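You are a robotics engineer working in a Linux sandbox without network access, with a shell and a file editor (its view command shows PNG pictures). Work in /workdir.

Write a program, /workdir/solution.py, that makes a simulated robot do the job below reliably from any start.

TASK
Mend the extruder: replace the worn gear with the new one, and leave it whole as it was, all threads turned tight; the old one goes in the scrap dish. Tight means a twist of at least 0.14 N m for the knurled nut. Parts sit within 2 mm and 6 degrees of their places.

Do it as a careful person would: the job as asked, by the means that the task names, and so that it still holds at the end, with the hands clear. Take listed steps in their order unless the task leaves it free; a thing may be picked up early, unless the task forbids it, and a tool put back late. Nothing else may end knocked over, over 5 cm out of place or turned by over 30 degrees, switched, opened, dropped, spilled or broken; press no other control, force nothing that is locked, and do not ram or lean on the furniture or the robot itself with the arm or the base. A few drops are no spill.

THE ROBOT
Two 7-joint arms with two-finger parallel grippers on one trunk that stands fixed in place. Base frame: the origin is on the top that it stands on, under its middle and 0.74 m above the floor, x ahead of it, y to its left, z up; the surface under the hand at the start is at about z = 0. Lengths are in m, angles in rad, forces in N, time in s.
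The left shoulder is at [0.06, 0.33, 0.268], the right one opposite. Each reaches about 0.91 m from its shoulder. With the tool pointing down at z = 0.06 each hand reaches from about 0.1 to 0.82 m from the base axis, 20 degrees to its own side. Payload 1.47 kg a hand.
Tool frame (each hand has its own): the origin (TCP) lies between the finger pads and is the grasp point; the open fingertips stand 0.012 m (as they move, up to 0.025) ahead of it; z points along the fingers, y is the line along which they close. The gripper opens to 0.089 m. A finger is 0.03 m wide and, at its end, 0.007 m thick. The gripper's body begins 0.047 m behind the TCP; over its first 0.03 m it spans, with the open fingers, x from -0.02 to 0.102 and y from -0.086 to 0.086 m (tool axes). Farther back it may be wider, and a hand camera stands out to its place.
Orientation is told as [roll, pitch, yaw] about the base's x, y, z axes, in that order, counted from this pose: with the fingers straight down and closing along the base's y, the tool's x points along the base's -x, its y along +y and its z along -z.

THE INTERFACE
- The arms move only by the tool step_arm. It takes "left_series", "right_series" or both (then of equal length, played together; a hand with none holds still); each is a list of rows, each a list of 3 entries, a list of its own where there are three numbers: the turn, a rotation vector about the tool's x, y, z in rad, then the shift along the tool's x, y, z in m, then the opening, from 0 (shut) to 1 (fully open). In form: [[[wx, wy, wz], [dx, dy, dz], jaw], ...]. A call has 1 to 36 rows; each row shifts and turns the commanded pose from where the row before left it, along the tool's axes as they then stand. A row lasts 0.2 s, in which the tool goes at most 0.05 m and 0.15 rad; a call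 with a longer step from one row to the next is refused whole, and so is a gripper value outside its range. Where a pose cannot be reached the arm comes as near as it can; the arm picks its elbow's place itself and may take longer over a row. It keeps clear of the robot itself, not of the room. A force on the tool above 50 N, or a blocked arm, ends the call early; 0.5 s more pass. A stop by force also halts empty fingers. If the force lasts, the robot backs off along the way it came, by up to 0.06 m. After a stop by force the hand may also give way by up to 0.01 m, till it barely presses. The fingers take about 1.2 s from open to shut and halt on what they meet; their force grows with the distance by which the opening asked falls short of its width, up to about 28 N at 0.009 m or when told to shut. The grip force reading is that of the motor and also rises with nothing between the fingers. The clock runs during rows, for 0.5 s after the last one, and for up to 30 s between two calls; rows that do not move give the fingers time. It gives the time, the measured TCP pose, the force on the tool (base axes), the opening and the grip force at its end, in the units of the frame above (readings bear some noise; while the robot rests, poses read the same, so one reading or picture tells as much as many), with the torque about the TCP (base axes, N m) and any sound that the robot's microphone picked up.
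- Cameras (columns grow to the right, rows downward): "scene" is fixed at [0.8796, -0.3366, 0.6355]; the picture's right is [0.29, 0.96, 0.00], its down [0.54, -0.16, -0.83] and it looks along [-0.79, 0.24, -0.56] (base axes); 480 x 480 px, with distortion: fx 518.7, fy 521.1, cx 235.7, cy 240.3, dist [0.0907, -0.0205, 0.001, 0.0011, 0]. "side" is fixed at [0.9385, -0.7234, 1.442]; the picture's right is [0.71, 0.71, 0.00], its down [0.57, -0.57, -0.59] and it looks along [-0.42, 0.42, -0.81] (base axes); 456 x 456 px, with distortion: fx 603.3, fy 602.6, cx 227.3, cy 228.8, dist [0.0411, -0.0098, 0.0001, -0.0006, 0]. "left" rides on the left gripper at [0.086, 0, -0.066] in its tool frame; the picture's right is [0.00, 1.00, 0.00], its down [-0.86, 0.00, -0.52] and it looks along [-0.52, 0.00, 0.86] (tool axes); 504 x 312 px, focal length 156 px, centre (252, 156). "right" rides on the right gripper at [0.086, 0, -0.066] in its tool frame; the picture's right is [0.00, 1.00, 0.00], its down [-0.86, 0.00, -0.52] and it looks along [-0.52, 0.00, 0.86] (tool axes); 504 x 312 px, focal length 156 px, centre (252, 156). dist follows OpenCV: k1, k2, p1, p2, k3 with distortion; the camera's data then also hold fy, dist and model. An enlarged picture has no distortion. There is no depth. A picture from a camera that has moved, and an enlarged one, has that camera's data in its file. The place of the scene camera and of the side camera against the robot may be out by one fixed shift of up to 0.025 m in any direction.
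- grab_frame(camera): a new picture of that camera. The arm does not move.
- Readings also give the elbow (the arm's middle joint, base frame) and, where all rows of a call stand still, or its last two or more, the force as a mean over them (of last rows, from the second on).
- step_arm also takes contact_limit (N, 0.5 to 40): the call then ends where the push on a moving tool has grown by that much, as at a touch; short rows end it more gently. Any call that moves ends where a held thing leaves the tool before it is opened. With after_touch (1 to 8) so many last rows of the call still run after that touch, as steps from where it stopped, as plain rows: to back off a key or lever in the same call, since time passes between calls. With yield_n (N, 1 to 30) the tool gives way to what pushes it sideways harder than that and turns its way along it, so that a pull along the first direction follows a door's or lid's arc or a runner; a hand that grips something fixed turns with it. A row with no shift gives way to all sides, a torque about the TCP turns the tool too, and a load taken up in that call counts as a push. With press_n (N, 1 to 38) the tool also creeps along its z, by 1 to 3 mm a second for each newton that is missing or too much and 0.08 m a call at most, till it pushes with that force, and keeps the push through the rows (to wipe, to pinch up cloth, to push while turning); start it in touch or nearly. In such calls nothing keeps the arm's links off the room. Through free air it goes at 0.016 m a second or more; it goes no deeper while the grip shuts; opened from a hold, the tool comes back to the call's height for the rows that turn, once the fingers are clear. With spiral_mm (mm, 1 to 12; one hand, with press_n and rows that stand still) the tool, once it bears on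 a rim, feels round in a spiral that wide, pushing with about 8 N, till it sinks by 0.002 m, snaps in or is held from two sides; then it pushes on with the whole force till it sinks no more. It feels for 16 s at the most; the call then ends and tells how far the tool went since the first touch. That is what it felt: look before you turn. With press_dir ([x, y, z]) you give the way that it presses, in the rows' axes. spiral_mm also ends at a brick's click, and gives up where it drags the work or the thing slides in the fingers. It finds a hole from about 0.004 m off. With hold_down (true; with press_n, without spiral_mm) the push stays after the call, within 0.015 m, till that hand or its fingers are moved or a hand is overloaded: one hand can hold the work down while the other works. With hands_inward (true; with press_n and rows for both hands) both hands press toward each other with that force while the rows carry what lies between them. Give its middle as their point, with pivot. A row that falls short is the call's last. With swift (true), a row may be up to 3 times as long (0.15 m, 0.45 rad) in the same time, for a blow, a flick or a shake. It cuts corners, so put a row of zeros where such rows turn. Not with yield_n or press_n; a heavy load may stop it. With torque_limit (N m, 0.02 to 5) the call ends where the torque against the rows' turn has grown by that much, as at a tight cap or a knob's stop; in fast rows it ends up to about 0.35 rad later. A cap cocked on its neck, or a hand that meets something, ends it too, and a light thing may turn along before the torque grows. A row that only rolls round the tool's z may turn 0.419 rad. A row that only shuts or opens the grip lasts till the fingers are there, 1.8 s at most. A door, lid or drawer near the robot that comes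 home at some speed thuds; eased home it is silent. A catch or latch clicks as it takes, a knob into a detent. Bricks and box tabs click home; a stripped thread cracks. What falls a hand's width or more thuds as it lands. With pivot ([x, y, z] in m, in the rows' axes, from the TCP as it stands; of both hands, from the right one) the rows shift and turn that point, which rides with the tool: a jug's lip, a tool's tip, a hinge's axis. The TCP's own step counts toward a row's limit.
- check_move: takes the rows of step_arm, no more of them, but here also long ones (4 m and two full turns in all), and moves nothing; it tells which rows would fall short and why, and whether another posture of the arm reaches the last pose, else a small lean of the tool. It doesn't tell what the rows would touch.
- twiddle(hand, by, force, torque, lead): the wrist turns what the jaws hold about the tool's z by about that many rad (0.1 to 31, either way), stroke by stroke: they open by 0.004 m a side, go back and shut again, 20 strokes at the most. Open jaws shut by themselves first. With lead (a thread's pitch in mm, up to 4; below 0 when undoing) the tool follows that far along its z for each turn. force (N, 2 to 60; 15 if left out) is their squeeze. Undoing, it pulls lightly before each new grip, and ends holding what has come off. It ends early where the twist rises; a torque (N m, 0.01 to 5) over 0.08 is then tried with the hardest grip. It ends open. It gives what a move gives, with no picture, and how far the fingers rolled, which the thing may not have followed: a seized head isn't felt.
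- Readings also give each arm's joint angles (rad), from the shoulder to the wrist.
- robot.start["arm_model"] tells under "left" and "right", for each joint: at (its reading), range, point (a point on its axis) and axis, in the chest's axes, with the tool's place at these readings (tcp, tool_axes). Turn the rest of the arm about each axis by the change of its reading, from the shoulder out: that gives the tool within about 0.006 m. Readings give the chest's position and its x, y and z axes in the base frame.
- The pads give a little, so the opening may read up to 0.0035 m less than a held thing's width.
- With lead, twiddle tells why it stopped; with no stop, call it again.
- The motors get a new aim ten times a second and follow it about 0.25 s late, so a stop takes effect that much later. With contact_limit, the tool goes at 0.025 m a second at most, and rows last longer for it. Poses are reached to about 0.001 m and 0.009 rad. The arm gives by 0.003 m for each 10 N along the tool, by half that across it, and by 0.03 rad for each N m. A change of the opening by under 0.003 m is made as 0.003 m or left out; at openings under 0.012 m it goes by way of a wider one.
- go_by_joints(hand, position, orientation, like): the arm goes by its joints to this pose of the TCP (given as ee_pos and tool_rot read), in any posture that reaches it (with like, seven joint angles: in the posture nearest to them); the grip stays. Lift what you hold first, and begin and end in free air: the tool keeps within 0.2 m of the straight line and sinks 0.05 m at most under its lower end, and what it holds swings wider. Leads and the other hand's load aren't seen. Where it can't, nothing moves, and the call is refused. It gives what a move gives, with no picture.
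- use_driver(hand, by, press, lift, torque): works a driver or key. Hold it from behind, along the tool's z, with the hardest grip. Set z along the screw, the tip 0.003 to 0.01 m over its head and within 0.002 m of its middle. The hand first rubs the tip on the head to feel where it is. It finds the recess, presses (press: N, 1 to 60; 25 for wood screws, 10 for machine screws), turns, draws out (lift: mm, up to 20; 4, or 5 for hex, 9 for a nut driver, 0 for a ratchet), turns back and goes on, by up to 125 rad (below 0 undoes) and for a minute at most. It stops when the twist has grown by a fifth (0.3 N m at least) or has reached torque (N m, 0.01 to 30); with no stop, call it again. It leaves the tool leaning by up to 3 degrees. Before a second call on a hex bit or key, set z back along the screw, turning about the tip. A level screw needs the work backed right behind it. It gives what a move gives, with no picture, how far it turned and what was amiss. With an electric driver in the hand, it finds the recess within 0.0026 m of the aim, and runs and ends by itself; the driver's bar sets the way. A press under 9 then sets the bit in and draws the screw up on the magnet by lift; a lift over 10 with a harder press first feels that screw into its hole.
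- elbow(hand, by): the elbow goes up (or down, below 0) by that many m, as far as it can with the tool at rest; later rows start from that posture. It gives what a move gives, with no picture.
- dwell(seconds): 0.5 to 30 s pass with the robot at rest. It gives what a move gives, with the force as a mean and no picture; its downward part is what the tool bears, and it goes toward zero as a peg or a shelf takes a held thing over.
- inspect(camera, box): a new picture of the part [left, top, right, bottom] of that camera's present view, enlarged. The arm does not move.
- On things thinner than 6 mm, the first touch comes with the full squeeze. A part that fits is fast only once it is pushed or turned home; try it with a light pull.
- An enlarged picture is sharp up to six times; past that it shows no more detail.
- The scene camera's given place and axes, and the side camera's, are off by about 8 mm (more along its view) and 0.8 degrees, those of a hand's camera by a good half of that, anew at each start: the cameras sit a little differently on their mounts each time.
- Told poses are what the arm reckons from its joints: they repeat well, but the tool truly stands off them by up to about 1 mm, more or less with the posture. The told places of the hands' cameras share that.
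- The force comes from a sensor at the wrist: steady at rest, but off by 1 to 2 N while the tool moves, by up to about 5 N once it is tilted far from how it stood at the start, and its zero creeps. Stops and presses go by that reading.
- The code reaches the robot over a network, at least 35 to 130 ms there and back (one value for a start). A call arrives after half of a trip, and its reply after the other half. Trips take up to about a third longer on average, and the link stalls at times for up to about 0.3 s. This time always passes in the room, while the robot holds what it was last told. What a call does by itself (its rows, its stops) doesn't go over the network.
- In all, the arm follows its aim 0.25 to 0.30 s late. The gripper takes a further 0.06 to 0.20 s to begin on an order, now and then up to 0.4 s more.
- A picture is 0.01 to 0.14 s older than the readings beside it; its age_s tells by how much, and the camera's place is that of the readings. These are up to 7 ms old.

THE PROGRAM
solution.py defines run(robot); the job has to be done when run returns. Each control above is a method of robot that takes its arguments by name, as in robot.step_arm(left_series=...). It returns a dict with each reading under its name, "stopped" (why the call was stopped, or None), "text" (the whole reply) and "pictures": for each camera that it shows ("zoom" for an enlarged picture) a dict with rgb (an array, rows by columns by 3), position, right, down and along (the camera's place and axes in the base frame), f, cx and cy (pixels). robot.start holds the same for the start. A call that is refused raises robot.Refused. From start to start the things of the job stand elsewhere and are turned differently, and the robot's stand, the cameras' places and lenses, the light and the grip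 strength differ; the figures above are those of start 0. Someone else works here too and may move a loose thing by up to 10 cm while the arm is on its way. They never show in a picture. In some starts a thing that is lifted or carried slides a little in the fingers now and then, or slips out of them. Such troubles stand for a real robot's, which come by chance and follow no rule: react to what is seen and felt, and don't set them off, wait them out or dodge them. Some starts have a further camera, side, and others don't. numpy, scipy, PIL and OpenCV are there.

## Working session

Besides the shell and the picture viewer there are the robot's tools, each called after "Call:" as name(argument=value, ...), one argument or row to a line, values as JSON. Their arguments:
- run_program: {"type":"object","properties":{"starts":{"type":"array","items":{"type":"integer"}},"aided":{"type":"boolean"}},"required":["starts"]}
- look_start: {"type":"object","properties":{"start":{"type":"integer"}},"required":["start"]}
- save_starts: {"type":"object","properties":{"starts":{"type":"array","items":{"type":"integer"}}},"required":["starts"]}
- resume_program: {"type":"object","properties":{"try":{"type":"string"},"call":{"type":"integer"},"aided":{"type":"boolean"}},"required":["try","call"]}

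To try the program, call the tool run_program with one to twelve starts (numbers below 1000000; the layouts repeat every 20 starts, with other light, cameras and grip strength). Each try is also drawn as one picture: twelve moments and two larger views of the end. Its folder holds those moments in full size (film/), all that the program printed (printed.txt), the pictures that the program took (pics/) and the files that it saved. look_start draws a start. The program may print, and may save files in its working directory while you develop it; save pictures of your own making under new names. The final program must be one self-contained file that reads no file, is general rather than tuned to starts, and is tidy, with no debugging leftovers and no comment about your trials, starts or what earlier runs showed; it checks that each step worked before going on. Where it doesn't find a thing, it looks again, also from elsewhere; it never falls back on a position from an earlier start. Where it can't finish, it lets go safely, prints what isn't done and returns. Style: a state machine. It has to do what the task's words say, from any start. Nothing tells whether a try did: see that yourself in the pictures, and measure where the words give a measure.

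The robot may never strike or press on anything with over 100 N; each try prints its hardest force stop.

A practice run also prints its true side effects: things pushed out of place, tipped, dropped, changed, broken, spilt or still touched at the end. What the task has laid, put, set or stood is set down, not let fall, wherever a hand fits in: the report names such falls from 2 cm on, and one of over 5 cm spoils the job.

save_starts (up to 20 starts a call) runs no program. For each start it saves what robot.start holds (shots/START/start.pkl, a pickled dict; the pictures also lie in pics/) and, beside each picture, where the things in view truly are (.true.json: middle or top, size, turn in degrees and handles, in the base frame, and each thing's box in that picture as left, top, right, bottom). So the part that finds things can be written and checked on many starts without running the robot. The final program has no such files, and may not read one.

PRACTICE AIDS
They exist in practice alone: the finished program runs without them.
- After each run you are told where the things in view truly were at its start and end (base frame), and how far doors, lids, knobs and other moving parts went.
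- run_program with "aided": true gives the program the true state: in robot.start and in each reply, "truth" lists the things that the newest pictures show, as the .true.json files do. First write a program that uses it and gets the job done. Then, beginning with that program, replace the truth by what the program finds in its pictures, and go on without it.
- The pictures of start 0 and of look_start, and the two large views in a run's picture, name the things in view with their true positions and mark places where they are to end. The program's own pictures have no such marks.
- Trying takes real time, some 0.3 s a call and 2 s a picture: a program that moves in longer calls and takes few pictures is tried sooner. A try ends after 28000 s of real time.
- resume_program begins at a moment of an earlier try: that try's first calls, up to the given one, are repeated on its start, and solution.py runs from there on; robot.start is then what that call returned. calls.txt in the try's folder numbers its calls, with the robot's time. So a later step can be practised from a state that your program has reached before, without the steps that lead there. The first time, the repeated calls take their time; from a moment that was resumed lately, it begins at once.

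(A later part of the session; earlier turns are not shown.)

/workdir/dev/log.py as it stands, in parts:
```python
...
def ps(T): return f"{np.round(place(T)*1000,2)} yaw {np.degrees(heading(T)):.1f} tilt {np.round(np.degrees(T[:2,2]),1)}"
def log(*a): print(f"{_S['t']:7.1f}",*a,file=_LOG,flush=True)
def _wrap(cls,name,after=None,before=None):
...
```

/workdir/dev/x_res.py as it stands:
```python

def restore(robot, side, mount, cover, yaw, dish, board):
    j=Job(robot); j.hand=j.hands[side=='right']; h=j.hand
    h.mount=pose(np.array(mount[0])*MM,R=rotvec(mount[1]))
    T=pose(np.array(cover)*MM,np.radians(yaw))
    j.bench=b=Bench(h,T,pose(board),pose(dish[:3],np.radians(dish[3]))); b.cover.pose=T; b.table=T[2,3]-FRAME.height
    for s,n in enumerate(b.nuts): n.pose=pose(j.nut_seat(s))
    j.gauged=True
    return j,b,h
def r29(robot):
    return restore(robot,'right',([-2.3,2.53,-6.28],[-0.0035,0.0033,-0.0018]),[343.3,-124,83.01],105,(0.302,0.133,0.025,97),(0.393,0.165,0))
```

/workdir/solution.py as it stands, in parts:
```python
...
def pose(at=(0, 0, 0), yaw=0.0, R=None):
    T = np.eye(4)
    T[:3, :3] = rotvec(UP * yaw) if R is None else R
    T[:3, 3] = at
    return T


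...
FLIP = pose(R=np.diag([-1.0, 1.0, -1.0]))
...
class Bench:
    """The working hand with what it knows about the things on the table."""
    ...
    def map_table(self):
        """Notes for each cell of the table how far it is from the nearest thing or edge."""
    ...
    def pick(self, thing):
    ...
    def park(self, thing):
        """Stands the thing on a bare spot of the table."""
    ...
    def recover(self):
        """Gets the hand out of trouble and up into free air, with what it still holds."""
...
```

```bash
cd /workdir && cat src/f_cell.py
```

```text
# ---------------------------------------------------------------- looking for, taking and placing things

CLEAR = 0.145
NEAREST, FARTHEST = 0.26, 0.67
CELL = 5 * MM
SEATED = 1.5 * MM
LAID_BACK = 1.35
AIMS = [ZERO] * 2 + [radius * MM * radial(np.array(TURN * k / count))
                            for radius, count in ((0.8, 6), (1.7, 10)) for k in range(count)]


class Thing:
    def __init__(self, name, kind, warm=None, seen=SEEN):
        self.name, self.kind, self.warm, self.seen = name, kind, warm, seen
        self.pose = None
        self.yaw = None
        self.bad_yaws = []
        self.loose = False


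class Bench:
    """The working hand with what it knows about the things on the table."""

    def __init__(self, hand, extruder, board, dish):
        self.hand, self.board, self.dish = hand, board, dish
        self.frame = Thing('extruder', FRAME, seen=0.45)
        self.cover = Thing('cover', COVER, warm=True)
        self.nuts = [Thing('nut', NUT), Thing('nut', NUT)]
        self.old_gear, self.new_gear = Thing('worn gear', GEAR, warm=True), Thing('new gear', GEAR, warm=False)
        self.frame.pose = extruder
        self.table = 0.0
        self.room = None
        self.bad_spots = []
        self.held = self.grip = None

    # ---- moving

    def go(self, goal):
        """Up, across and, feeling for obstacles, down."""
        hand = self.hand
        if hand.tool[2, 3] < CLEAR - 5 * MM:
            hand.rise(CLEAR - hand.tool[2, 3])
        over = raised(goal, max(0, CLEAR - goal[2, 3]))
        hand.travel(over)
        if hand.unwind():
            hand.travel(over)
        if goal[2, 3] < CLEAR - MM:
            if length(place(over) - place(hand.tool)) > 4 * MM:
                raise Trouble('the hand cannot reach the place')
            if not hand.move(goal, 0.01, contact_limit=6):
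                raise Trouble('the hand met something on its way down')

    def within_reach(self, at):
        """The nearest place that suits the arm; close in and high up, its elbow would stand out behind."""
        out, nearest = flat(at - self.hand.shoulder), NEAREST + 0.6 * max(0, at[2] - CLEAR)
        at = at + unit(out) * (np.clip(length(out), nearest, FARTHEST) - length(out))
        return at + unit(flat(at)) * max(0, 0.2 - length(flat(at)))

    def hover(self, at, height, wrist=0.0):
        at = self.within_reach(flat(at) + UP * height)
        self.go(pointing_down(at, self.hand.yaw_for(at, wrist)))

    def obstacles(self, but):
        """Points on top of all that the hand must keep off."""
        frame = [box((53 * MM, 23 * MM), -21 * MM, 6 * MM)[0], box((60 * MM, 42 * MM), -60 * MM, 6 * MM)[0],
                 ring(np.array([-16.4, 0, -9.5]) * MM, 6 * MM, 6)[0], np.outer((-1, 1), X * STUD_X) + UP * STUD_TOP]
        robot = [ring(UP * 0.03, 0.075, 24)[0], ring(UP, 0.05, 24)[0],
                 ring(self.hand.shoulder * (1, -1, 1), 0.12, 48)[0]]
        points = [apply(self.frame.pose, np.concatenate(frame)), *robot]
        if self.dish is not None:
            points.append(apply(self.dish, box((DISH_SIZE / 2,) * 2, 5 * MM, 4 * MM)[0]))
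        for thing in self.things(but):
            points.append(apply(thing.pose, box(thing.kind.half, 0, 5 * MM)[0]))
        return np.concatenate(points)

    def things(self, but):
        return [thing for thing in (self.cover, self.old_gear, self.new_gear, *self.nuts)
                if thing is not but and thing.pose is not None]

    def easiest(self, thing, tools):
        """Of these tool poses, the one with most room for the hand and least strain for the wrist."""
        points, jaw = self.obstacles(thing), thing.kind.opening / 2
        boxes = np.array([(0, 0.016, jaw + 0.009, 0.026), (0, 0.016, jaw + 0.017, 0.008),
                          (0, 0.022, jaw + 0.04, -0.012), (0.05, 0.072, 0.086, -0.045)])

        def merit(tool):
            x, y, z = apply(inverse(tool), points).T[:, :, None]
            room = np.maximum(np.maximum(abs(x - boxes[:, 0]) - boxes[:, 1], abs(y) - boxes[:, 2]), z - boxes[:, 3])
            yaw = heading(tool)
            wrist = abs(self.hand.wrist_for(place(tool), yaw))
            return (min(room.min(), 0.012) / MM - 0.5 * wrist - 100 * (wrist > WRIST_LIMIT)
                    - 100 * abs(tool[2, 1]) + 30 * min(tool[2, 0], 0)
                    - (0 if thing.yaw is None else abs(wrap(yaw - thing.yaw)))
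                    - 8 * sum(abs(wrap(yaw - bad, np.pi)) < 0.7 for bad in thing.bad_yaws))
        return max(tools, key=merit)

    def grasp_for(self, thing):
        turns = (0, np.pi) if thing.kind is COVER else np.arange(36) * TURN / 36
        T = thing.pose if tilt(thing.pose) > 0.04 else pose(place(thing.pose), heading(thing.pose))
        return self.easiest(thing, [T @ pose(UP * thing.kind.above, turn) @ FLIP for turn in turns])

    # ---- looking

    def look_at(self, kind, T, margin):
        return self.hand.look(around(T, kind.half + margin, min(kind.height, 0.03), 5 * MM))

    def accept(self, thing, view, fit):
        """Takes the fit for the thing's pose if it is good and is not another thing's."""
        on_side = abs(fit.pose[2, 2]) < 0.5
        if fit.quality < thing.seen - 0.13 * on_side or thing.warm not in (None, is_warm(view, thing.kind, fit.pose)):
            return False
        if thing.kind is NUT and any(other.kind is NUT and length(place(other.pose) - place(fit.pose)) < 0.015
                                     for other in self.things(thing)):
            return False
        turned = thing.kind is COVER and fit.pose[:3, 0] @ thing.pose[:3, 0] < 0
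        thing.pose = fit.pose @ pose(yaw=np.pi * turned)
        return True

    def see(self, thing, span=0.012):
        """Looks from where the hand is whether the thing lies about where it was."""
        kind, view = thing.kind, self.look_at(thing.kind, thing.pose, span)
        if kind is FRAME:
            return self.accept(thing, view, pin_down(view, FRAME, thing.pose, span, play=STANDING))
        fit = pin_down(view, kind, thing.pose, 3 * MM)
        if fit.quality < CLEARLY_SEEN:
            level = pose(place(thing.pose), heading(thing.pose))
            fit = best([fit, detect(view, kind, [level, thing.pose][:1 + (tilt(thing.pose) > 0.1)], span)])
        return self.accept(thing, view, either_way_up(view, kind, fit) if kind.wheel and thing.loose else fit)

    def study(self, thing, near):
        """Looks from three sides for a nut or gear that may lie any way up at about that place."""
        kind, at, views = thing.kind, flat(near) + UP * self.table, []
        for wrist in np.array([2, 0, -2]) * np.copysign(1, self.hand.wrist):
            self.hover(at, CLEAR, wrist)
            views.append(self.hand.look(around(pose(at), kind.half + 0.02, 0, kind.width)))
        step = 1.5 * MM
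        shifts = grid((X, 0.015, step), (Y, 0.015, step), (UP, 6 * MM, 3 * MM)) + UP * 6 * MM
        guesses = search(views, kind.rough, rests(kind, at, on_side=True), shifts, step, keep=5)
        return self.accept(thing, views[1], best(refine(views, kind.edges, guess.pose @ pose(yaw=turn), FREE)
                                                 for guess in guesses for turn in kind.turns))

    def search_round(self, thing, station):
        """Takes an enlarged look at whatever resembles the thing round that point of the table."""
        kind, step = thing.kind, 2 * MM
        view = self.hand.look(around(pose(station), (0.09, 0.09)))
        heights = [0.0] if kind is FRAME else [3 * MM]
        if kind is not FRAME and length(flat(station - place(self.frame.pose))) < 0.12:
            heights += [0.06, 0.08]
        guesses = [T for z in heights for T in rests(kind, view.onto(view.project(station), self.table + z))]
        tried = []
        for guess in search([view], kind.rough, guesses, grid((X, 0.08, step), (Y, 0.08, step)), step, keep=12):
            at = flat(middle(kind, guess.pose)) + UP * bottom(kind, guess.pose)
            if guess.quality > 0.3 and len(tried) < 4 and all(length(at - other) > 0.015 for other in tried):
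                tried.append(at)
                close = self.look_at(kind, guess.pose, 0.012)
                if self.accept(thing, close, detect(close, kind, rests(kind, at), 6 * MM, 0.012)):
                    return True
        if not kind.wheel:
            return False
        strange = [at for at in lumps(view, station + UP * kind.half[0], kind.half[0])
                   if all(length(at - place(other.pose)) > 0.03 for other in self.things(thing))]
        return any(self.study(thing, at) for at in strange[:2])

    def hunt(self, thing, near):
        """Searches the table outward from a point, from one side and then from two others."""
        thing.loose = True
        stations = grid((X, 0.4, 0.12), (Y, 0.6, 0.12)) + flat(near) + UP * self.table
        stations = [at for at in stations[np.argsort(length(stations - near), kind='stable')]
                    if 0.03 < at[0] < 0.58 and length(self.within_reach(at) - at) < 0.1]
        for wrist, count in ((0, 9), (2, 9), (-2, None), (0, None)):
            for station in stations[:count]:
                self.hover(station, 0.2, wrist)
                if self.search_round(thing, station):
                    return
        raise Lost(f'the {thing.name} is nowhere to be seen')

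    def see_from_above(self, thing):
        if has_fallen(thing.pose):
            return self.study(thing, middle(thing.kind, thing.pose))
        self.go(pointing_down(flat(place(thing.pose)) + UP * CLEAR, heading(self.grasp_for(thing))))
        return self.see(thing)

    def find(self, thing):
        """Leaves the hand over the thing, with the thing the right way up and its pose freshly seen."""
        if thing.pose is None:
            self.hunt(thing, place(self.board))
        for _ in range(6):
            if not self.see_from_above(thing):
                self.hunt(thing, place(thing.pose))
            elif has_fallen(thing.pose):
                self.tip(thing)
            else:
                return
        raise Trouble(f'the {thing.name} is not clearly seen standing')

    def find_frame(self):
        """Measures the opened extruder, with the camera well ahead of whatever the hand holds."""
        for turn in (0, np.pi / 2, -np.pi / 2):
            yaw = self.along_frame() + turn
            self.go(pointing_down(flat(place(self.frame.pose)) + UP * CLEAR, yaw) @ pose(-0.06 * X))
            if self.see(self.frame, 6 * MM):
                return
        self.hunt(self.frame, place(self.frame.pose))
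        raise Trouble('the extruder has been moved')

    def along_frame(self):
        yaws = heading(self.frame.pose) + np.array([0, np.pi])
        return yaws[abs(self.hand.wrist_for(place(self.frame.pose), yaws)).argmin()]

    def find_colour(self, colour, z, size, near):
        """Brings the camera straight over a coloured thing and measures it from there."""
        for wrist, height in ((0, 0.16), (1.5, 0.16), (0, 0.28), (-1.5, 0.28), (1.5, 0.28), (2.4, 0.28)):
            for _ in range(3):
                at = self.within_reach(flat(near) + UP * height)
                over = pointing_down(at, self.hand.yaw_for(at, wrist)) @ pose(-0.06 * X)
                self.go(pose(self.within_reach(place(over)), R=over[:3, :3]))
                fit = patch(self.hand.look(), colour, z, size)
                if fit.quality < 0.3:
                    break
                moved, near = length(flat(place(fit.pose) - near)), place(fit.pose)
                if moved < 0.035:
                    fit = patch(self.hand.look(around(fit.pose, (0.07, 0.07))), colour, z, size)
                    if fit.quality > 0.75:
                        return fit.pose
                    break
        raise Trouble(f'no {colour} thing of the right size is to be seen')

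    def map_table(self):
        """Notes for each cell of the table how far it is from the nearest thing or edge."""
        cells = (grid((X, 0.3, CELL), (Y, 0.5, CELL)) + (0.3, 0, self.table)).reshape(121, 201, 3)
        bare = np.zeros(cells.shape[:2], bool)
        for wrist in (-1.6, 0, 1.6):
            self.hover(place(self.frame.pose), 0.24, wrist)
            view = self.hand.look()
            tone = np.log(sample(cv2.GaussianBlur(view.rgb, (0, 0), 1), view.project(cells)) + 8)
            grey = (np.ptp(tone, axis=2) < 0.35) & (tone.min(2) > np.log(50))
            tone -= np.median(tone[grey], axis=0)
            smooth = length(np.dstack(np.gradient(tone.mean(2)))) < 0.06
            bare |= smooth & (np.ptp(tone, axis=2) < 0.1) & (abs(tone.mean(2)) < 0.6)
        room = ndimage.distance_transform_edt(np.pad(bare, 1))[1:-1, 1:-1] * CELL
        areas = ndimage.label(room > 0.02)[0]
        beside = areas[(length(flat(cells - place(self.frame.pose))) < 0.11) & (cells[..., 0] < self.frame.pose[0, 3])]
        self.room = cells, room * np.isin(areas, beside[beside > 0])

    def room_for(self, thing):
        """The table's cells, and how far each is from anything but that thing."""
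        if self.room is None:
            self.map_table()
        cells, room = self.room
        for other in self.things(thing):
            room = np.minimum(room, length(flat(cells - place(other.pose))) - length(other.kind.half))
        for spot in self.bad_spots:
            room = np.minimum(room, length(flat(cells - spot)))
        return cells, room

    def free_spot(self, thing):
        """A bare place near the extruder with room for the thing and the fingers."""
        cells, room = self.room_for(thing)
        away, reach = length(flat(cells - place(self.frame.pose))), length(flat(cells - self.hand.shoulder))
        need = length(thing.kind.half) + 0.02
        cost = (abs(away - 0.115 - need) - 2 * np.minimum(room - need, 0.025) + 10 * np.maximum(need - room, 0)
                + 3 * np.maximum(abs(reach - 0.46) - 0.13, 0) + 3 * np.maximum(0.27 - cells[..., 0], 0))
        return cells.reshape(-1, 3)[cost.argmin()]

    def free_lanes(self, thing):
        """Bare spots, the best first, each with a yaw at which the hand has room to lie back across the arm."""
        cells, room = self.room_for(thing)
        spots = cells[::3, ::3][room[::3, ::3] > 0.035]
        wrists = np.tile((-2.2, -1.9, -1.6, -1.3, 1.3, 1.6, 1.9, 2.2), len(spots))
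        spots = spots.repeat(8, axis=0)
        yaws, out = self.hand.yaw_for(spots, wrists), flat(spots - self.hand.shoulder)
        lanes = spots + np.array([0, 0.05, 0.1, 0.15])[:, None, None] * radial(yaws)
        bare = ndimage.map_coordinates(room, np.moveaxis(lanes - cells[0, 0], 2, 0)[:2] / CELL, order=0)
        clear = KDTree(flat(self.obstacles(thing))).query(flat(spots + 0.24 * radial(yaws) - 0.04 * unit(out)))[0]
        spare = np.minimum(bare.min(0) - 0.05, clear - 0.11)
        cost = (-np.minimum(spare, 0.015) + 0.01 * abs(abs(wrists) - 1.5)
                + 0.02 * abs(length(out) - 0.45) + np.maximum(0.33 - length(out), 0))
        return [(spots[i], yaws[i]) for i in np.argsort(cost)[:60] if spare[i] > -0.02]

    # ---- handling

    def close_on(self, thing):
        self.hand.grip(0)
        if abs(self.hand.width - thing.kind.width) > 2.5 * MM:
            raise Trouble(f'the fingers closed to {self.hand.width / MM:.0f} mm, not on the {thing.name}')

    def approach(self, thing, grasp):
        hand = self.hand
        hand.grip(thing.kind.opening)
        self.go(grasp @ pose(-0.025 * UP))
        if not hand.move(grasp, 5 * MM, contact_limit=4) and length(place(hand.tool) - place(grasp)) > 1.5 * MM:
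            raise Trouble(f'a finger met something beside the {thing.name}')

    def surround(self, thing, grasp):
        """Brings the open fingers round the thing and centres them on it."""
        hand, grip = self.hand, inverse(thing.pose) @ grasp
        self.approach(thing, grasp)
        if not self.see(thing, 6 * MM) or has_fallen(thing.pose):
            raise Trouble(f'the {thing.name} does not stand between the fingers')
        grasp = pose(place(thing.pose @ grip), R=grasp[:3, :3])
        if length(place(grasp) - place(hand.tool)) > 0.7 * MM:
            hand.move(grasp, 2 * MM, contact_limit=4)

    def lift(self, thing):
        """Draws the gripped thing gently off whatever it sits on."""
        grip = inverse(self.hand.tool) @ thing.pose
        top = raised(self.hand.tool, 0.02)
        if not any(self.hand.move(top, 3 * MM, contact_limit=5) for _ in range(2)):
            raise Trouble(f'the {thing.name} does not come free')
        self.held, self.grip = thing, grip
        self.measure_grip()

    def take(self, thing, grasp, reach):
        """Grips and lifts the thing; a yaw of the hand that fails is shunned the next time."""
        thing.bad_yaws.append(heading(grasp))
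        reach(thing, grasp)
        self.close_on(thing)
        thing.bad_yaws.clear()
        self.lift(thing)

    def pick(self, thing):
        if self.held is not thing:
            self.find(thing)
            self.take(thing, self.grasp_for(thing), self.surround)

    def measure_grip(self):
        """Checks that the thing is still held, and sees how it lies between the fingers."""
        hand, thing = self.hand, self.held
        if hand.width < thing.kind.width - 4 * MM:
            raise Trouble(f'the {thing.name} has slipped out')
        view = self.look_at(thing.kind, hand.tool @ self.grip, 6 * MM)
        guess = hand.tool @ self.grip
        fit = pin_down(view, thing.kind, guess)
        if fit.quality < CLEARLY_SEEN - 0.1:
            leans = np.outer(np.arange(-5, 6) * 0.1, hand.tool[:3, 1])
            fit = best([fit, pin_down(view, thing.kind, guess, 7 * MM, 8 * MM, leans)])
        if fit.quality > SEEN:
            self.grip = inverse(hand.tool) @ fit.pose
        return fit.quality > SEEN

    def release(self, spare=None):
        thing, self.held = self.held, None
        thing.pose, thing.yaw = self.hand.tool @ self.grip, heading(self.hand.tool)
        self.hand.grip(thing.kind.opening if spare is None else thing.kind.width + spare)

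    def tool_for(self, at, yaw):
        """The tool's pose, with that yaw, that holds the thing level with the middle of its top at that place."""
        tool = pointing_down(ZERO, yaw)
        lean = np.cross((tool @ self.grip)[:3, 2], UP)
        tool = pose(R=rotvec(unit(lean) * min(tilt(tool @ self.grip), 0.45))) @ tool
        return pose(at - place(tool @ self.grip)) @ tool

    def set_down(self, spot, yaws, spare=None):
        """Lowers the held thing till it touches, and lets go."""
        hand, thing = self.hand, self.held
        top = spot + UP * thing.kind.height
        yaw = heading(self.easiest(thing, [self.tool_for(top, yaw) for yaw in yaws]))
        self.go(raised(self.tool_for(top, yaw), 0.035))
        self.measure_grip()
        goal = self.tool_for(top, yaw)
        for limit in (3, 6):
            if hand.move(raised(goal, -10 * MM), 3 * MM, contact_limit=limit):
                self.measure_grip()
                raise Trouble(f'nothing bears the {thing.name} there')
            if hand.tool[2, 3] < goal[2, 3] + 8 * MM:
                break
        else:
            self.room = None
            raise Trouble(f'the {thing.name} met something before it was down')
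        self.release(spare)
        hand.rise(0.04, 0.01)

    def park(self, thing):
        """Stands the thing on a bare spot of the table."""
        self.pick(thing)
        self.bad_spots.append(self.free_spot(thing))
        self.set_down(self.bad_spots[-1], heading(self.hand.tool) + np.arange(24) * TURN / 24)
        self.bad_spots.pop()
        if not self.see(thing) or tilt(thing.pose) > 0.15:
            raise Trouble(f'the {thing.name} does not stand where it was put')

    def tip(self, thing):
        """Gives a fallen nut or gear a quarter turn: takes it from above and sets it down with the hand laid back."""
        hand, kind, T = self.hand, thing.kind, thing.pose
        lanes, on_side = self.free_lanes(thing), T[2, 2] > -0.7
        thing.yaw = np.arctan2(-T[1, 2], -T[0, 2])
        at = middle(kind, T)
        at[2] = max(at[2] + 0.017, bottom(kind, T) + FINGER_REACH + 1.5 * MM)
        yaws = thing.yaw + np.arange(0, TURN, np.pi if on_side else TURN / 24)
        grasp = self.easiest(thing, [pointing_down(at, yaw) @ pose(0.011 * X) for yaw in yaws])
        pitch = 0 if on_side and grasp[:3, 0] @ T[:3, 2] < 0 else LAID_BACK
        self.take(thing, grasp, self.approach)
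        for spot, yaw in lanes:
            down = standing(kind, pointing_down(ZERO, yaw, pitch) @ self.grip, spot) @ inverse(self.grip)
            upright, laid = (pointing_down(flat(place(down)) + UP * CLEAR, yaw, angle) for angle in (0, pitch))
            self.go(upright)
            if hand.could_play(steps_through([hand.tool, laid, down])):
                break
        else:
            self.park(thing)
            raise Trouble(f'there is no room to turn the {thing.name} over')
        hand.move(laid)
        hand.move(raised(down, 0.012), 0.01, contact_limit=6)
        hand.move(raised(down, -2 * MM), 2 * MM, contact_limit=3)
        self.release(6 * MM)
        hand.rise(0.03, 5 * MM)
        hand.move(laid)
        hand.move(upright)
        thing.pose = standing(kind, thing.pose if abs(thing.pose[2, 2]) < 0.7 else pose(), spot)

    def aim(self, at, yaw):
        """Brings the middle of the held thing's top to that place, as the camera sees it."""
        for _ in range(3):
            self.hand.ease_to(self.tool_for(at, yaw))
            self.measure_grip()
            if length(flat(at - place(self.hand.tool @ self.grip))) < 0.45 * MM:
                return

    def height_over(self, at):
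        return (self.hand.tool @ self.grip)[2, 3] - at[2]

    def thread_on(self, seat, yaw, rim, holds=None):
        """Feels for the pin or stud. The thing rides at height rim over its seat till it drops on, or holds."""
        hand, thing = self.hand, self.held
        self.go(self.tool_for(seat + UP * (rim + 4 * MM), yaw))
        for offset in AIMS:
            self.aim(seat + offset + UP * (rim + 1.5 * MM), yaw)
            hand.rise(rim - 4 * MM - self.height_over(seat), MM, contact_limit=3)
            if holds() if holds else self.height_over(seat) < rim - 2 * MM:
                return
            hand.rise(rim + 3 * MM - self.height_over(seat), 2 * MM)
        raise Trouble(f'the {thing.name} does not find its way on')

    def push_home(self, seat, wiggle=0.0):
        """Slides the threaded thing down on to its seat, giving way to what pushes it aside."""
        hand = self.hand
        for attempt, limit in enumerate((4, 5, 6, 8, 8, 10)):
            hand.rise(-2 * MM - self.height_over(seat), 2 * MM, contact_limit=limit)
            if self.height_over(seat) < SEATED:
                return
            hand.move(pose(flat(hand.force) * 0.2 * MM) @ hand.tool @ pose(yaw=wiggle * (-1) ** (attempt // 2)))
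        raise Trouble(f'the {self.held.name} sticks {self.height_over(seat) / MM:.0f} mm over its seat')

    def recover(self):
        """Gets the hand out of trouble and up into free air, with what it still holds."""
        hand = self.hand
        if self.held is not None and hand.width < self.held.kind.width - 4 * MM:
            self.held.loose = True
            self.release()
        if self.held is None:
            hand.grip(min(max(hand.opening, hand.width + 8 * MM), FULL_OPENING))
        if hand.tool[2, 3] < CLEAR and not hand.rise(CLEAR - hand.tool[2, 3], 5 * MM, contact_limit=8):
            if self.held is not None and hand.tool[2, 3] < CLEAR - 0.02:
                self.release()
            hand.rise(CLEAR - hand.tool[2, 3], 5 * MM, contact_limit=15)
```

```bash
cd /workdir && cat src/g_job.py; cat dev/x_a.py; cat dev/lib.py
```

```text
# ---------------------------------------------------------------- the job

PITCH = 0.8 * MM
THREAD_HELD = 4.1 * MM
TWIST = 0.21
TRIES = 6


class State(Enum):
    """Each state is named by what it has to get done."""
    SURVEY = 'finding the extruder'
    CALIBRATE = 'measuring the extruder'
    UNDO_NUT = 'undoing the nuts'
    PARK_NUT = 'laying the nuts aside'
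    PARK_COVER = 'taking the cover off'
    SCRAP_GEAR = 'putting the worn gear in the scrap dish'
    FIT_GEAR = 'fitting the new gear'
    FIT_COVER = 'putting the cover back'
    START_NUT = 'putting the nuts back'
    TIGHTEN_NUT = 'tightening the nuts'
    INSPECT = 'the last check'
    DONE = 'nothing'


def sits(thing, seat, within):
    off = place(thing.pose) - seat
    return length(flat(off)) < within and abs(off[2]) < 2.5 * MM and tilt(thing.pose) < 0.06


class Job:
    def __init__(self, robot):
        self.robot = robot
        self.hands = [Hand(robot, side) for side in ('left', 'right')]
        self.bench = self.hand = None
        self.stud = 0
        self.gauged = self.mended = False
        self.cover_turn = 0.0

    @property
    def nut(self):
        return self.bench.nuts[self.stud]

    def seat(self, point):
        return apply(self.bench.frame.pose, point)

    def nut_seat(self, stud):
        return self.seat(X * STUD_X * (2 * stud - 1) + UP * NUT_HEIGHT)

    # ---- getting ready

    def sight(self, views, colour, z, size):
        fit = best(patch(view, colour, z, size) for view in views)
        return fit.pose if fit.quality > 0.5 else None

    def survey(self):
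        """Finds the things roughly, picks the hand that reaches them best and clears the other away."""
        views = [View(self.robot.grab_frame(camera=name)['pictures'][name]) for name in self.robot.start['pictures']]
        for hand, yaw in ((None, 0), (self.hands[0], 1.5), (self.hands[1], -1.5)):
            if hand is not None:
                hand.travel(pointing_down((0.38, 0.22 * hand.sign, 0.3), yaw + np.pi))
                views.append(hand.look())
            cover = self.sight(views, 'red', FRAME.height, 2 * COVER_HALF)
            dish = self.sight(views, 'green', DISH_RIM, (DISH_SIZE, DISH_SIZE))
            board = self.sight(views, 'blue', 6 * MM, (0.19, 0.11))
            if cover is not None and dish is not None:
                break
        else:
            raise Trouble('the cover or the scrap dish is not to be seen')
        board = dish if board is None else board

        def margin(hand):
            distances = [length(flat(place(T) - hand.shoulder)) for T in (cover, dish, board)]
            return min(min(distances) - 0.22, 0.72 - max(distances))
        idle, self.hand = sorted(self.hands, key=margin)
        idle.travel(pointing_down((0.38, 0.55 * idle.sign, 0.3), idle.yaw_for((0.38, 0.55 * idle.sign), idle.wrist)))
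        self.bench = Bench(self.hand, cover, board, dish)
        return State.CALIBRATE

    def calibrate(self):
        """Looks at the cover from all round; that fixes both its pose and the camera's."""
        bench, hand = self.bench, self.hand
        guess = bench.frame.pose = bench.find_colour('red', FRAME.height, 2 * COVER_HALF, place(bench.frame.pose))
        at = flat(place(guess)) + UP * (CLEAR + 5 * MM)
        views, fits = [], []
        for wrist, pitch, higher in ((-2.3, 0, 0), (-1.5, 0.35, 0), (-1.1, 0, 0.04), (0, 0, 0), (0, -0.35, 0),
                                     (1.1, 0, 0), (1.5, 0.35, 0), (1.6, -0.3, 0), (2.3, 0, 0)):
            bench.go(pointing_down(at + UP * higher, hand.yaw_for(at, wrist), pitch))
            view = bench.look_at(COVER, guess, 0.012)
            fit = detect(view, COVER, [guess], 0.02, 0.012)
            if fit.quality > SEEN:
                views.append(view)
                fits.append(fit)
        if len(views) < 7:
            raise Trouble('the cover is not where it was first seen')
        mount, cover, misfit = calibrate(views, fits)
        if misfit > 1.5:
            raise Trouble('the pictures of the cover do not agree')
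        hand.mount, bench.table = mount, cover[2, 3] - FRAME.height
        bench.frame.pose = bench.cover.pose = pose(place(cover), heading(cover))
        for stud, nut in enumerate(bench.nuts):
            nut.pose = pose(self.nut_seat(stud))
        bench.map_table()
        return State.UNDO_NUT

    def take_cover_pose(self, T):
        """The cover on its posts tells where the extruder is; the nuts on it go along."""
        bench, before = self.bench, self.bench.frame.pose
        bench.cover.pose = pose(flat(place(T)) + UP * before[2, 3], heading(T))
        bench.frame.pose = bench.cover.pose @ pose(yaw=-self.cover_turn)
        for nut in bench.nuts:
            if nut is not bench.held and length(place(nut.pose) - place(before)) < 0.045:
                nut.pose = bench.frame.pose @ inverse(before) @ nut.pose

    def find_closed(self):
        """Measures the extruder by its cover."""
        bench, before = self.bench, self.bench.cover.pose
        bench.hover(place(before), CLEAR)
        if not bench.see(bench.cover):
            found = bench.find_colour('red', before[2, 3], 2 * COVER_HALF, place(before))
            self.take_cover_pose(pose(place(found), heading(before) + wrap(heading(found) - heading(before), np.pi)))
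            bench.hover(place(found), CLEAR)
            if not bench.see(bench.cover):
                raise Trouble('the cover cannot be seen clearly')
        self.take_cover_pose(bench.cover.pose)

    # ---- turning a nut

    def nut_height(self):
        """How far the nut stands over its seat, or None if it is not upright on its stud."""
        off = place(self.nut.pose) - self.nut_seat(self.stud)
        return off[2] if length(flat(off)) < 3 * MM and tilt(self.nut.pose) < 0.1 else None

    def sight_nut(self):
        """Looks from above whether the nut is on its stud."""
        self.find_closed()
        self.bench.hover(self.nut_seat(self.stud), CLEAR)
        return self.bench.see(self.nut) and self.nut_height() is not None

    def surround_nut(self):
        self.bench.surround(self.nut, pointing_down(place(self.nut.pose) + UP * NUT.above, heading(self.hand.tool)))

    def regrip(self, wrist):
        """Lets go of the nut, swings the wrist and takes the nut again; gives its height over its seat."""
        bench, hand, nut = self.bench, self.hand, self.nut
        hand.grip(NUT.width + 9 * MM)
        hand.spin(hand.free_turn(wrist))
        if not bench.see(nut, 6 * MM) or tilt(nut.pose) > 0.1:
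            raise Trouble('the nut is not to be seen upright on its stud')
        hand.move(pointing_down(place(nut.pose) + UP * NUT.above, heading(hand.tool)))
        bench.close_on(nut)
        return nut.pose[2, 3] - self.nut_seat(self.stud)[2]

    def undo_nut(self):
        bench, hand, nut = self.bench, self.hand, self.nut
        if not self.sight_nut():
            bench.find(nut)
            if self.nut_height() is None:
                return State.START_NUT if self.mended else State.PARK_NUT
        self.surround_nut()
        if not self.gauged:
            bench.frame.pose = bench.cover.pose = raised(bench.frame.pose, nut.pose[2, 3] - self.nut_seat(0)[2])
            self.gauged = True
        for _ in range(20):
            height = self.regrip(-WRIST_LIMIT)
            stroke, left = hand.free_turn(WRIST_LIMIT), (THREAD_HELD - height) / PITCH * TURN
            if left > 0:
                hand.spin(min(stroke, left), PITCH, 0.14 if height < 0.4 * MM else 0.41)
            if left < stroke + 1.5:
                break
        else:
            raise Trouble('the nut does not rise on its stud')
        self.regrip(-1.2)
        if 'come off' not in hand.twiddle(by=-14, lead=-PITCH / MM):
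            raise Trouble('the nut has not come off yet')
        bench.close_on(nut)
        nut.pose = pose(place(hand.tool) - UP * NUT.above)
        bench.lift(nut)
        return State.START_NUT if self.mended else State.PARK_NUT

    def park_nut(self):
        self.bench.park(self.nut)
        self.stud = 1 - self.stud
        return State.UNDO_NUT if self.stud else State.PARK_COVER

    def find_stud(self):
        """Measures the stud that is due from two sides, past the nut in the hand; gives the nut's seat."""
        bench, hand = self.bench, self.hand
        views, over = [], flat(self.nut_seat(self.stud)) + UP * CLEAR
        for first in (True, False):
            yaw = hand.yaw_for(over, 0.4) if first else heading(hand.tool) + hand.free_turn(WRIST_LIMIT - 0.2)
            bench.go(pointing_down(over, yaw) @ pose(-0.015 * X))
            views.append(hand.look(around(bench.frame.pose, COVER_HALF + 5 * MM, 0, NUT_HEIGHT)))
        cover = best(pin_down(view, COVER, bench.cover.pose, 6 * MM, play=STANDING) for view in views)
        if cover.quality < SEEN - 0.1:
            self.find_closed()
            raise Trouble('the extruder has been moved')
        self.take_cover_pose(cover.pose)
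        guess = pose(self.nut_seat(self.stud) - UP * NUT_HEIGHT)
        fit = best(refine(views, stud_edges, pose(shift) @ guess, STANDING * (1, 1, 0, 0, 0, 0))
                   for shift in grid((X, 0.6 * MM, 0.6 * MM), (Y, 0.6 * MM, 0.6 * MM)))
        agrees = fit.quality > 0.4 and length(place(fit.pose) - place(guess)) < 1.5 * MM
        return place(fit.pose if agrees else guess) + UP * NUT_HEIGHT

    def takes_thread(self):
        """Turns the nut with a light push, and tries it with a light pull."""
        bench, hand = self.bench, self.hand
        bench.measure_grip()
        axis, start = pose(place(hand.tool @ bench.grip)), raised(hand.tool, -MM)
        turns = np.linspace(0, hand.free_turn(-WRIST_LIMIT), 36)
        hand.follow([hand.tool] + [axis @ pose(UP * PITCH * a / TURN, a) @ inverse(axis) @ start for a in turns])
        if not hand.rise(4 * MM, 0.5 * MM, contact_limit=3):
            return True
        hand.rise(6 * MM, 2 * MM)
        hand.spin(-turns[-1])
        return False

    def start_nut(self):
        bench, hand, nut = self.bench, self.hand, self.nut
        if bench.held is not nut:
            bench.find(nut)
            if self.nut_height() is not None:
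                return State.TIGHTEN_NUT
        bench.pick(nut)
        seat = self.find_stud()
        self.check_grip(0.1, 3 * MM)
        bench.thread_on(seat, heading(hand.tool), 5.4 * MM, self.takes_thread)
        bench.release(9 * MM)
        return State.TIGHTEN_NUT

    def tighten_nut(self):
        bench, hand, nut = self.bench, self.hand, self.nut
        if length(place(hand.tool) - place(nut.pose)) > 0.025:
            if not self.sight_nut():
                return State.START_NUT
            self.surround_nut()
        for _ in range(20):
            height = self.regrip(WRIST_LIMIT)
            if not hand.spin(hand.free_turn(-WRIST_LIMIT), PITCH, 0.41 if height > MM else 0.2, torque_limit=0.1):
                break
        if self.regrip(1.2) > SEATED:
            bench.recover()
            return State.UNDO_NUT
        for _ in range(4):
            if 'torque asked for' in hand.twiddle(by=0.5, lead=PITCH / MM, force=30, torque=TWIST):
                break
            self.regrip(1.2)
        else:
            raise Trouble('the nut is down, but the twist has not risen enough')
        hand.grip(NUT.opening)
        hand.rise(0.03, 0.01)
        self.stud = 1 - self.stud
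        return State.START_NUT if self.stud else State.INSPECT

    # ---- the cover and the gears

    def check_grip(self, lean, offset):
        """Sets the held thing down, to take it anew, if it has slid too far in the fingers."""
        bench, thing = self.bench, self.bench.held
        seen = bench.measure_grip()
        slid = length(place(bench.grip) - UP * thing.kind.above)
        if not seen or tilt(FLIP @ bench.grip) > lean or slid > offset:
            bench.park(thing)
            raise Trouble(f'the {thing.name} did not lie well in the fingers')

    def park_cover(self):
        bench = self.bench
        bench.park(bench.cover)
        return State.SCRAP_GEAR

    def open_up(self):
        """Finds which way round the opened extruder stands, and the worn gear in it."""
        bench = self.bench
        bench.go(pointing_down(flat(place(bench.frame.pose)) + UP * CLEAR, bench.along_frame()) @ pose(-0.06 * X))
        view = bench.look_at(FRAME, bench.frame.pose, 0.01)
        fit = best(pin_down(view, FRAME, bench.frame.pose @ pose(yaw=turn), 6 * MM, play=STANDING)
                   for turn in (0, np.pi))
        before = bench.frame.pose
        if fit.quality > bench.frame.seen:
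            bench.frame.pose = fit.pose
        else:
            bench.hunt(bench.frame, place(before))
        self.cover_turn = np.pi * (abs(wrap(heading(before) - heading(bench.frame.pose))) > np.pi / 2)
        bench.old_gear.pose = pose(self.seat(GEAR_SEAT))

    def find_dish(self):
        bench = self.bench
        bench.dish = bench.find_colour('green', bench.table + DISH_RIM, (DISH_SIZE, DISH_SIZE), place(bench.dish))

    def is_scrapped(self):
        """Whether the worn gear's tan covers enough of the inside of the dish."""
        self.find_dish()
        inside = apply(self.bench.dish, grid((X, 0.03, 2 * MM), (Y, 0.03, 2 * MM)))
        view = self.hand.look(inside)
        r, g, b = sample(view.rgb, view.project(inside)[None])[0].T
        return np.mean((r > g) & (r > 1.4 * b)) > 0.15

    def scrap_gear(self):
        """Sets the gear down with the fingers across the dish's corners, where they have room to open."""
        bench, gear = self.bench, self.bench.old_gear
        if gear.pose is None:
            self.open_up()
        elif bench.held is None and self.is_scrapped():
            return State.INSPECT if self.mended else State.FIT_GEAR
        bench.pick(gear)
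        self.find_dish()
        floor = flat(place(bench.dish)) + UP * (bench.table + 7 * MM)
        bench.set_down(floor, heading(bench.dish) + (np.arange(4) + 0.5) * TURN / 4, spare=5 * MM)
        return State.SCRAP_GEAR

    def fit_gear(self):
        bench, hand, gear = self.bench, self.hand, self.bench.new_gear
        bench.pick(gear)
        bench.find_frame()
        self.check_grip(0.2, 4 * MM)
        seat = self.seat(GEAR_SEAT)
        bench.thread_on(seat, bench.along_frame(), 14.5 * MM)
        bench.push_home(seat, wiggle=0.05)
        bench.release()
        hand.rise(0.04, 0.01)
        bench.find_frame()
        if not bench.see(gear) or not sits(gear, self.seat(GEAR_SEAT), 2 * MM):
            raise Trouble('the new gear does not sit on its pin')
        return State.FIT_COVER

    def fit_cover(self):
        bench, hand, cover = self.bench, self.hand, self.bench.cover
        bench.pick(cover)
        bench.find_frame()
        self.check_grip(0.2, 5 * MM)
        seat = place(bench.frame.pose)
        yaw = heading(bench.frame.pose) + self.cover_turn + heading(hand.tool) - heading(hand.tool @ bench.grip)
        if abs(hand.wrist_for(seat, yaw)) > WRIST_LIMIT:
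            yaw, self.cover_turn = yaw + np.pi, np.pi - self.cover_turn
        bench.thread_on(seat, yaw, 13.3 * MM)
        bench.push_home(seat)
        bench.release()
        hand.rise(0.04, 0.01)
        if not bench.see(cover) or not sits(cover, seat, 4 * MM):
            raise Trouble('the cover does not sit on its posts')
        self.take_cover_pose(cover.pose)
        self.mended = True
        return State.START_NUT

    def inspect(self):
        """Sees that both nuts are down and that the worn gear is still in the dish."""
        for self.stud in (0, 1):
            if not self.sight_nut() or self.nut_height() > 2 * MM:
                return State.TIGHTEN_NUT
        return State.DONE if self.is_scrapped() else State.SCRAP_GEAR

    # ---- the state machine

    def attempt(self, action):
        """Runs an action; gives what it gives, or None after trouble."""
        try:
            return action()
        except (Trouble, self.robot.Refused) as trouble:
            print(f'{action.__name__}: {trouble}')

    def let_go(self):
        if self.bench.held is not None:
            self.bench.park(self.bench.held)

    def withdraw(self):
        self.bench.hover(place(self.hand.tool), 0.25, self.hand.wrist)

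    def run(self, state=State.SURVEY):
        tries = Counter()
        try:
            while state is not State.DONE and tries[state, self.stud] < TRIES:
                tries[state, self.stud] += 1
                following = self.attempt(getattr(self, state.name.lower()))
                if following is None and self.bench is not None:
                    self.attempt(self.bench.recover)
                state = following or state
        except Lost as lost:
            print(lost)
        if self.bench is not None:
            self.attempt(self.let_go)
            self.attempt(self.withdraw)
        if state is State.DONE:
            print('The extruder is mended.')
        else:
            print('Not done:', ', '.join(step.value for step in list(State)[list(State).index(state):-1]))


def run(robot):
    Job(robot).run()

def run(robot):
    j,b,h=r29(robot)
    at=np.array([0.402,0.003,0.011])
    b.hover(at,CLEAR,0)
    WR=(-2.3,-2,-1.5,-1,-0.5,0,0.5,1,1.5,2,2.3)
    print(WR)
    for r in (0.28,0.34,0.4,0.46,0.52,0.58,0.66):
      for bear in (0.0,0.8):
        res=[]
        p=flat(h.shoulder)+r*radial(np.array(bear))+UP*CLEAR
        for wr in WR:
            yaw=h.yaw_for(p,wr)
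            a=pointing_down(p,yaw); c=pointing_down(p,yaw,1.35); d=pointing_down(flat(p)+UP*0.026,yaw,1.35)
            mid=pointing_down((p+place(h.tool))/2,h.yaw_for((p+place(h.tool))/2,(wr+h.wrist)/2))
            P=[h.tool,mid,a,c,d]; steps=[inverse(x)@y for x,y in zip(P,P[1:])]
            t=robot.check_move(**h.series([(turn_of(s),place(s)) for s in steps]))['text']
            res.append(' .' if 'fall short' in t else 'OK'); log(r,bear,wr,t[:300].replace('\n',' '))
        print(r,bear,*res)
    n=0
    for spot,wr in (((0.45,0.0),-1.5),((0.48,-0.28),0.9),((0.48,-0.28),-1.4),((0.55,-0.25),0),((0.4,-0.33),1.8)):
        p=np.r_[spot,0.2]; yaw=h.yaw_for(p,wr); b.go(pointing_down(p,yaw)); q0=h.joints
        h.move(pointing_down(p,yaw,1.35)); q1=h.joints
        print(spot,wr,q0.round(2),q1.round(2),'err',round(length(place(h.tool)-p)*1000,1))
        cv2.imwrite(f'scene{n}.png',robot.grab_frame(camera='scene')['pictures']['scene']['rgb'][:,:,::-1]); n+=1
        h.move(pointing_down(p,yaw)); print('   back',h.joints.round(2))
import glob,pickle,time,json,sys
for _f in sorted(glob.glob('/workdir/src/[a-e]_*.py')): exec(compile(open(_f).read(),_f,'exec'))
np.set_printoptions(precision=4,suppress=True,linewidth=200)
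_fix=pickle.load(open('/workdir/dev/cal0.pkl','rb'))[0]; M0=pose(_fix[3:6],R=rotvec(_fix[:3]))
def L(f,M=None):
    pic=pickle.load(open('/workdir/runs/'+f+'.pkl','rb')); v=View(pic,M0 if M is None else M); v.tool=pic.get('tool'); v.name=f; return v
def draw(view,model,T,sc=1.2,tag=''):
    im=cv2.resize(np.clip(255*(view.rgb/255)**0.7,0,255).astype(np.uint8)[:,:,::-1],None,fx=sc,fy=sc,interpolation=cv2.INTER_CUBIC)
    if model is not None:
        m=view.match(model,T,1.5); e=m.misfit(T)[0]
        for uv,col in ((view.outline(model,T)[1],(255,0,255)),(view.project(apply(T,m.points[abs(e)<0.8])),(0,255,0))):
            for u in uv:
                if abs(u).max()<5000: cv2.circle(im,tuple(int(x) for x in np.round(((u+0.5)*sc-0.5)*16)),14,col,-1,cv2.LINE_AA,4)
    cv2.putText(im,getattr(view,'name','')+' '+tag,(2,12),0,0.45,(0,255,255),1)
    return im
def sheet(ims,cols,out='/workdir/dev/m.png'):
    h=max(i.shape[0] for i in ims); w=max(i.shape[1] for i in ims); rows=(len(ims)+cols-1)//cols
    M=np.zeros((rows*h,cols*w,3),np.uint8)
    for k,i in enumerate(ims): M[k//cols*h:k//cols*h+i.shape[0],k%cols*w:k%cols*w+i.shape[1]]=i
    cv2.imwrite(out,M)
def ps(T): return f"{np.round(place(T)*1000,2)} yaw {np.degrees(heading(T)):.2f} tilt {np.round(np.degrees(T[:2,2]),2)}"
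def V(run,n):
    d=pickle.load(open(f'/workdir/runs/{run}/v/{n:04d}.pkl','rb')); d['rgb']=cv2.imread(f'/workdir/runs/{run}/v/{n:04d}.png')[:,:,::-1]
    v=View(d,d['mount']); v.tool=v.told@inverse(CAMERA); v.name=f'{run} {n}'; return v
def axis(T): return f"c {np.round(apply(T,(0,0,-0.005))*1000,1)} tilt {np.degrees(tilt(T)):.0f} dir {np.degrees(np.arctan2(T[1,2],T[0,2])):.0f}"
```

```bash
cd /workdir && sed -n '100,108p;154,160p' runs/028_start29/calls.txt | cut -c1-220; grep -n "STATE\|TROUBLE\|HUNT" runs/028_start29/log.txt | head -30; ls runs | tail -15
```

```text
100 157.3 s step_arm
101 157.4 s inspect
102 159.1 s step_arm
103 160.5 s step_arm
104 161.6 s step_arm
105 162.4 s step_arm
106 163.9 s step_arm
107 164.0 s inspect
108 168.6 s step_arm
154 237.0 s step_arm
155 237.2 s inspect
156 238.4 s step_arm
157 239.9 s step_arm
158 240.9 s step_arm
159 241.8 s step_arm
160 241.9 s inspect
3:    0.0 STATE survey 0 min elbow x 0.049
17:    4.0 STATE calibrate 0 min elbow x -0.0211
43:   43.9 STATE undo_nut 0 min elbow x -0.0211
98:  157.3 STATE park_nut 0 min elbow x -0.0211
101:  159.1 TROUBLE park_nut Trouble('stopped in row 6 (right hand): the held thing left the tool; the commanded pose is now the measured one')
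102:  159.1 STATE recover 0 min elbow x -0.0211
106:  162.4 STATE park_nut 0 min elbow x -0.0211
110:  163.9   HUNT nut [ 0.38   -0.1631  0.1265]
154:  216.7 TROUBLE park_nut Trouble('the nut does not stand where it was put')
155:  216.7 STATE recover 0 min elbow x -0.0211
158:  222.2 STATE park_nut 0 min elbow x -0.0211
174:  238.4 TROUBLE park_nut Trouble('stopped in row 3 (right hand): the held thing left the tool; the commanded pose is now the measured one')
175:  238.4 STATE recover 0 min elbow x -0.0211
178:  240.9 STATE park_nut 0 min elbow x -0.0211
182:  241.8   HUNT nut [0.4151 0.0093 0.1294]
308:  419.3 TROUBLE park_nut Trouble('stopped in row 12 (right hand): the arm was blocked (upper arm on something outside); the commanded pose is now the measured one')
309:  419.3 STATE recover 0 min elbow x -0.1681
311:  420.4 STATE park_nut 0 min elbow x -0.1681
315:  427.4   HUNT nut [0.4151 0.0093 0.1294]
439:  600.5 TROUBLE park_nut Trouble('stopped in row 11 (right hand): the arm was blocked (upper arm on something outside); the commanded pose is now the measured one')
440:  600.5 STATE recover 0 min elbow x -0.1741
442:  601.5 STATE park_nut 0 min elbow x -0.1742
446:  608.4   HUNT nut [0.4151 0.0093 0.1294]
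574:  793.6 TROUBLE park_nut Trouble('stopped in row 11 (right hand): the arm was blocked (upper arm on something outside); the commanded pose is now the measured one')
575:  793.6 STATE recover 0 min elbow x -0.1742
577:  794.8 STATE let_go 0 min elbow x -0.1742
578:  794.8 STATE withdraw 0 min elbow x -0.1742
027_start17
027_start18
027_start19
028_start20
028_start22
028_start23
028_start24
028_start26
028_start27
028_start28
028_start29
028_start30
028_start37
029_start29
030_start29
```

```bash
cd /workdir && cat > dev/x_a.py <<'EOF'

_wrap(Bench,'free_lanes',lambda r,b,t: log('   lanes',len(r),r[:2]))
_wrap(Bench,'tip',lambda r,b,t: log('  TIPPED',ps(t.pose)),lambda b,t: log('  TIP',ps(t.pose)))
_wrap(Bench,'study',None,lambda b,t,at: log('  STUDY',at))
def snap(robot,name):
    cv2.imwrite(f'{name}.png',robot.grab_frame(camera='scene')['pictures']['scene']['rgb'][:,:,::-1])
def run(robot):
    j,b,h=r29(robot)
    b.map_table()
    nut=b.nuts[0]; nut.pose=pose((0.38,-0.06,0.013))
    t0=time.process_time()
    _rel=Bench.release
    k=[0]
    def rel(self,*a,**kw):
        k[0]+=1; snap(robot,f'rel{k[0]}'); return _rel(self,*a,**kw)
    Bench.release=rel
    for i in range(3):
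        try:
            b.pick(nut); print('picked',ps(FLIP@b.grip)); b.park(nut); print('parked',ps(nut.pose)); break
        except Trouble as e:
            print('trouble',e); log('TROUBLE',e); b.recover()
EOF
cat src/[a-g]_*.py dev/log.py dev/x_res.py dev/x_a.py > solution.py
```

```text
(no output)
```

Call:
resume_program(
  try="028_start29",
  call=158,
)

```text
start 29: the program ran to its end; ended at 451 s after 122 calls; force stops 0; side effects: none; picture: runs/031_start29/film.png
truly, at the start (base frame, m): extruder middle [0.345, -0.126, 0.045], turned 106.0 degrees; new gear middle [0.474, 0.128, 0.015], turned -137.0 degrees; extruder cover middle [0.344, -0.122, 0.08], turned 106.0 degrees; knurled nut middle [0.354, -0.158, 0.09], turned 106.0 degrees; knurled nut middle [0.333, -0.087, 0.09], turned 106.0 degrees; worn gear middle [0.342, -0.116, 0.067], turned 106.0 degrees; scrap dish top [0.302, 0.133, 0.01], turned 97.0 degrees; parts board middle [0.393, 0.165, 0.009], turned 83.0 degrees; scrap dish middle [0.302, 0.133, 0.017], turned -83.0 degrees
truly, at the end (base frame, m): extruder middle [0.344, -0.128, 0.045], turned 105.0 degrees; new gear middle [0.474, 0.128, 0.015], turned -137.0 degrees; extruder cover middle [0.343, -0.124, 0.08], turned 105.0 degrees; knurled nut middle [0.445, -0.234, 0.007], turned 24.0 degrees; knurled nut middle [0.333, -0.088, 0.09], turned 105.0 degrees; worn gear middle [0.341, -0.118, 0.067], turned 105.0 degrees; scrap dish top [0.302, 0.133, 0.01], turned 97.0 degrees; orange t-shirt middle [0.385, 0.566, 0.026], its own corners (two of the hem, then the upper outer ends) [[0.474, 0.519, 0.002], [0.357, 0.637, 0.002], [0.338, 0.615, 0.016], [0.408, 0.492, 0.001]], the middle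 of its top edge [0.277, 0.63, 0.008], 20% lying open; scrap dish middle [0.302, 0.133, 0.017], turned -83.0 degrees; parts board middle [0.393, 0.165, 0.009], turned 83.0 degrees
picked [  0.95  -0.01 -15.43] yaw 99.5 tilt [-0.1 -1. ]
parked [ 444.63 -235.05   11.96] yaw -21.0 tilt [-0.1  0. ]
```

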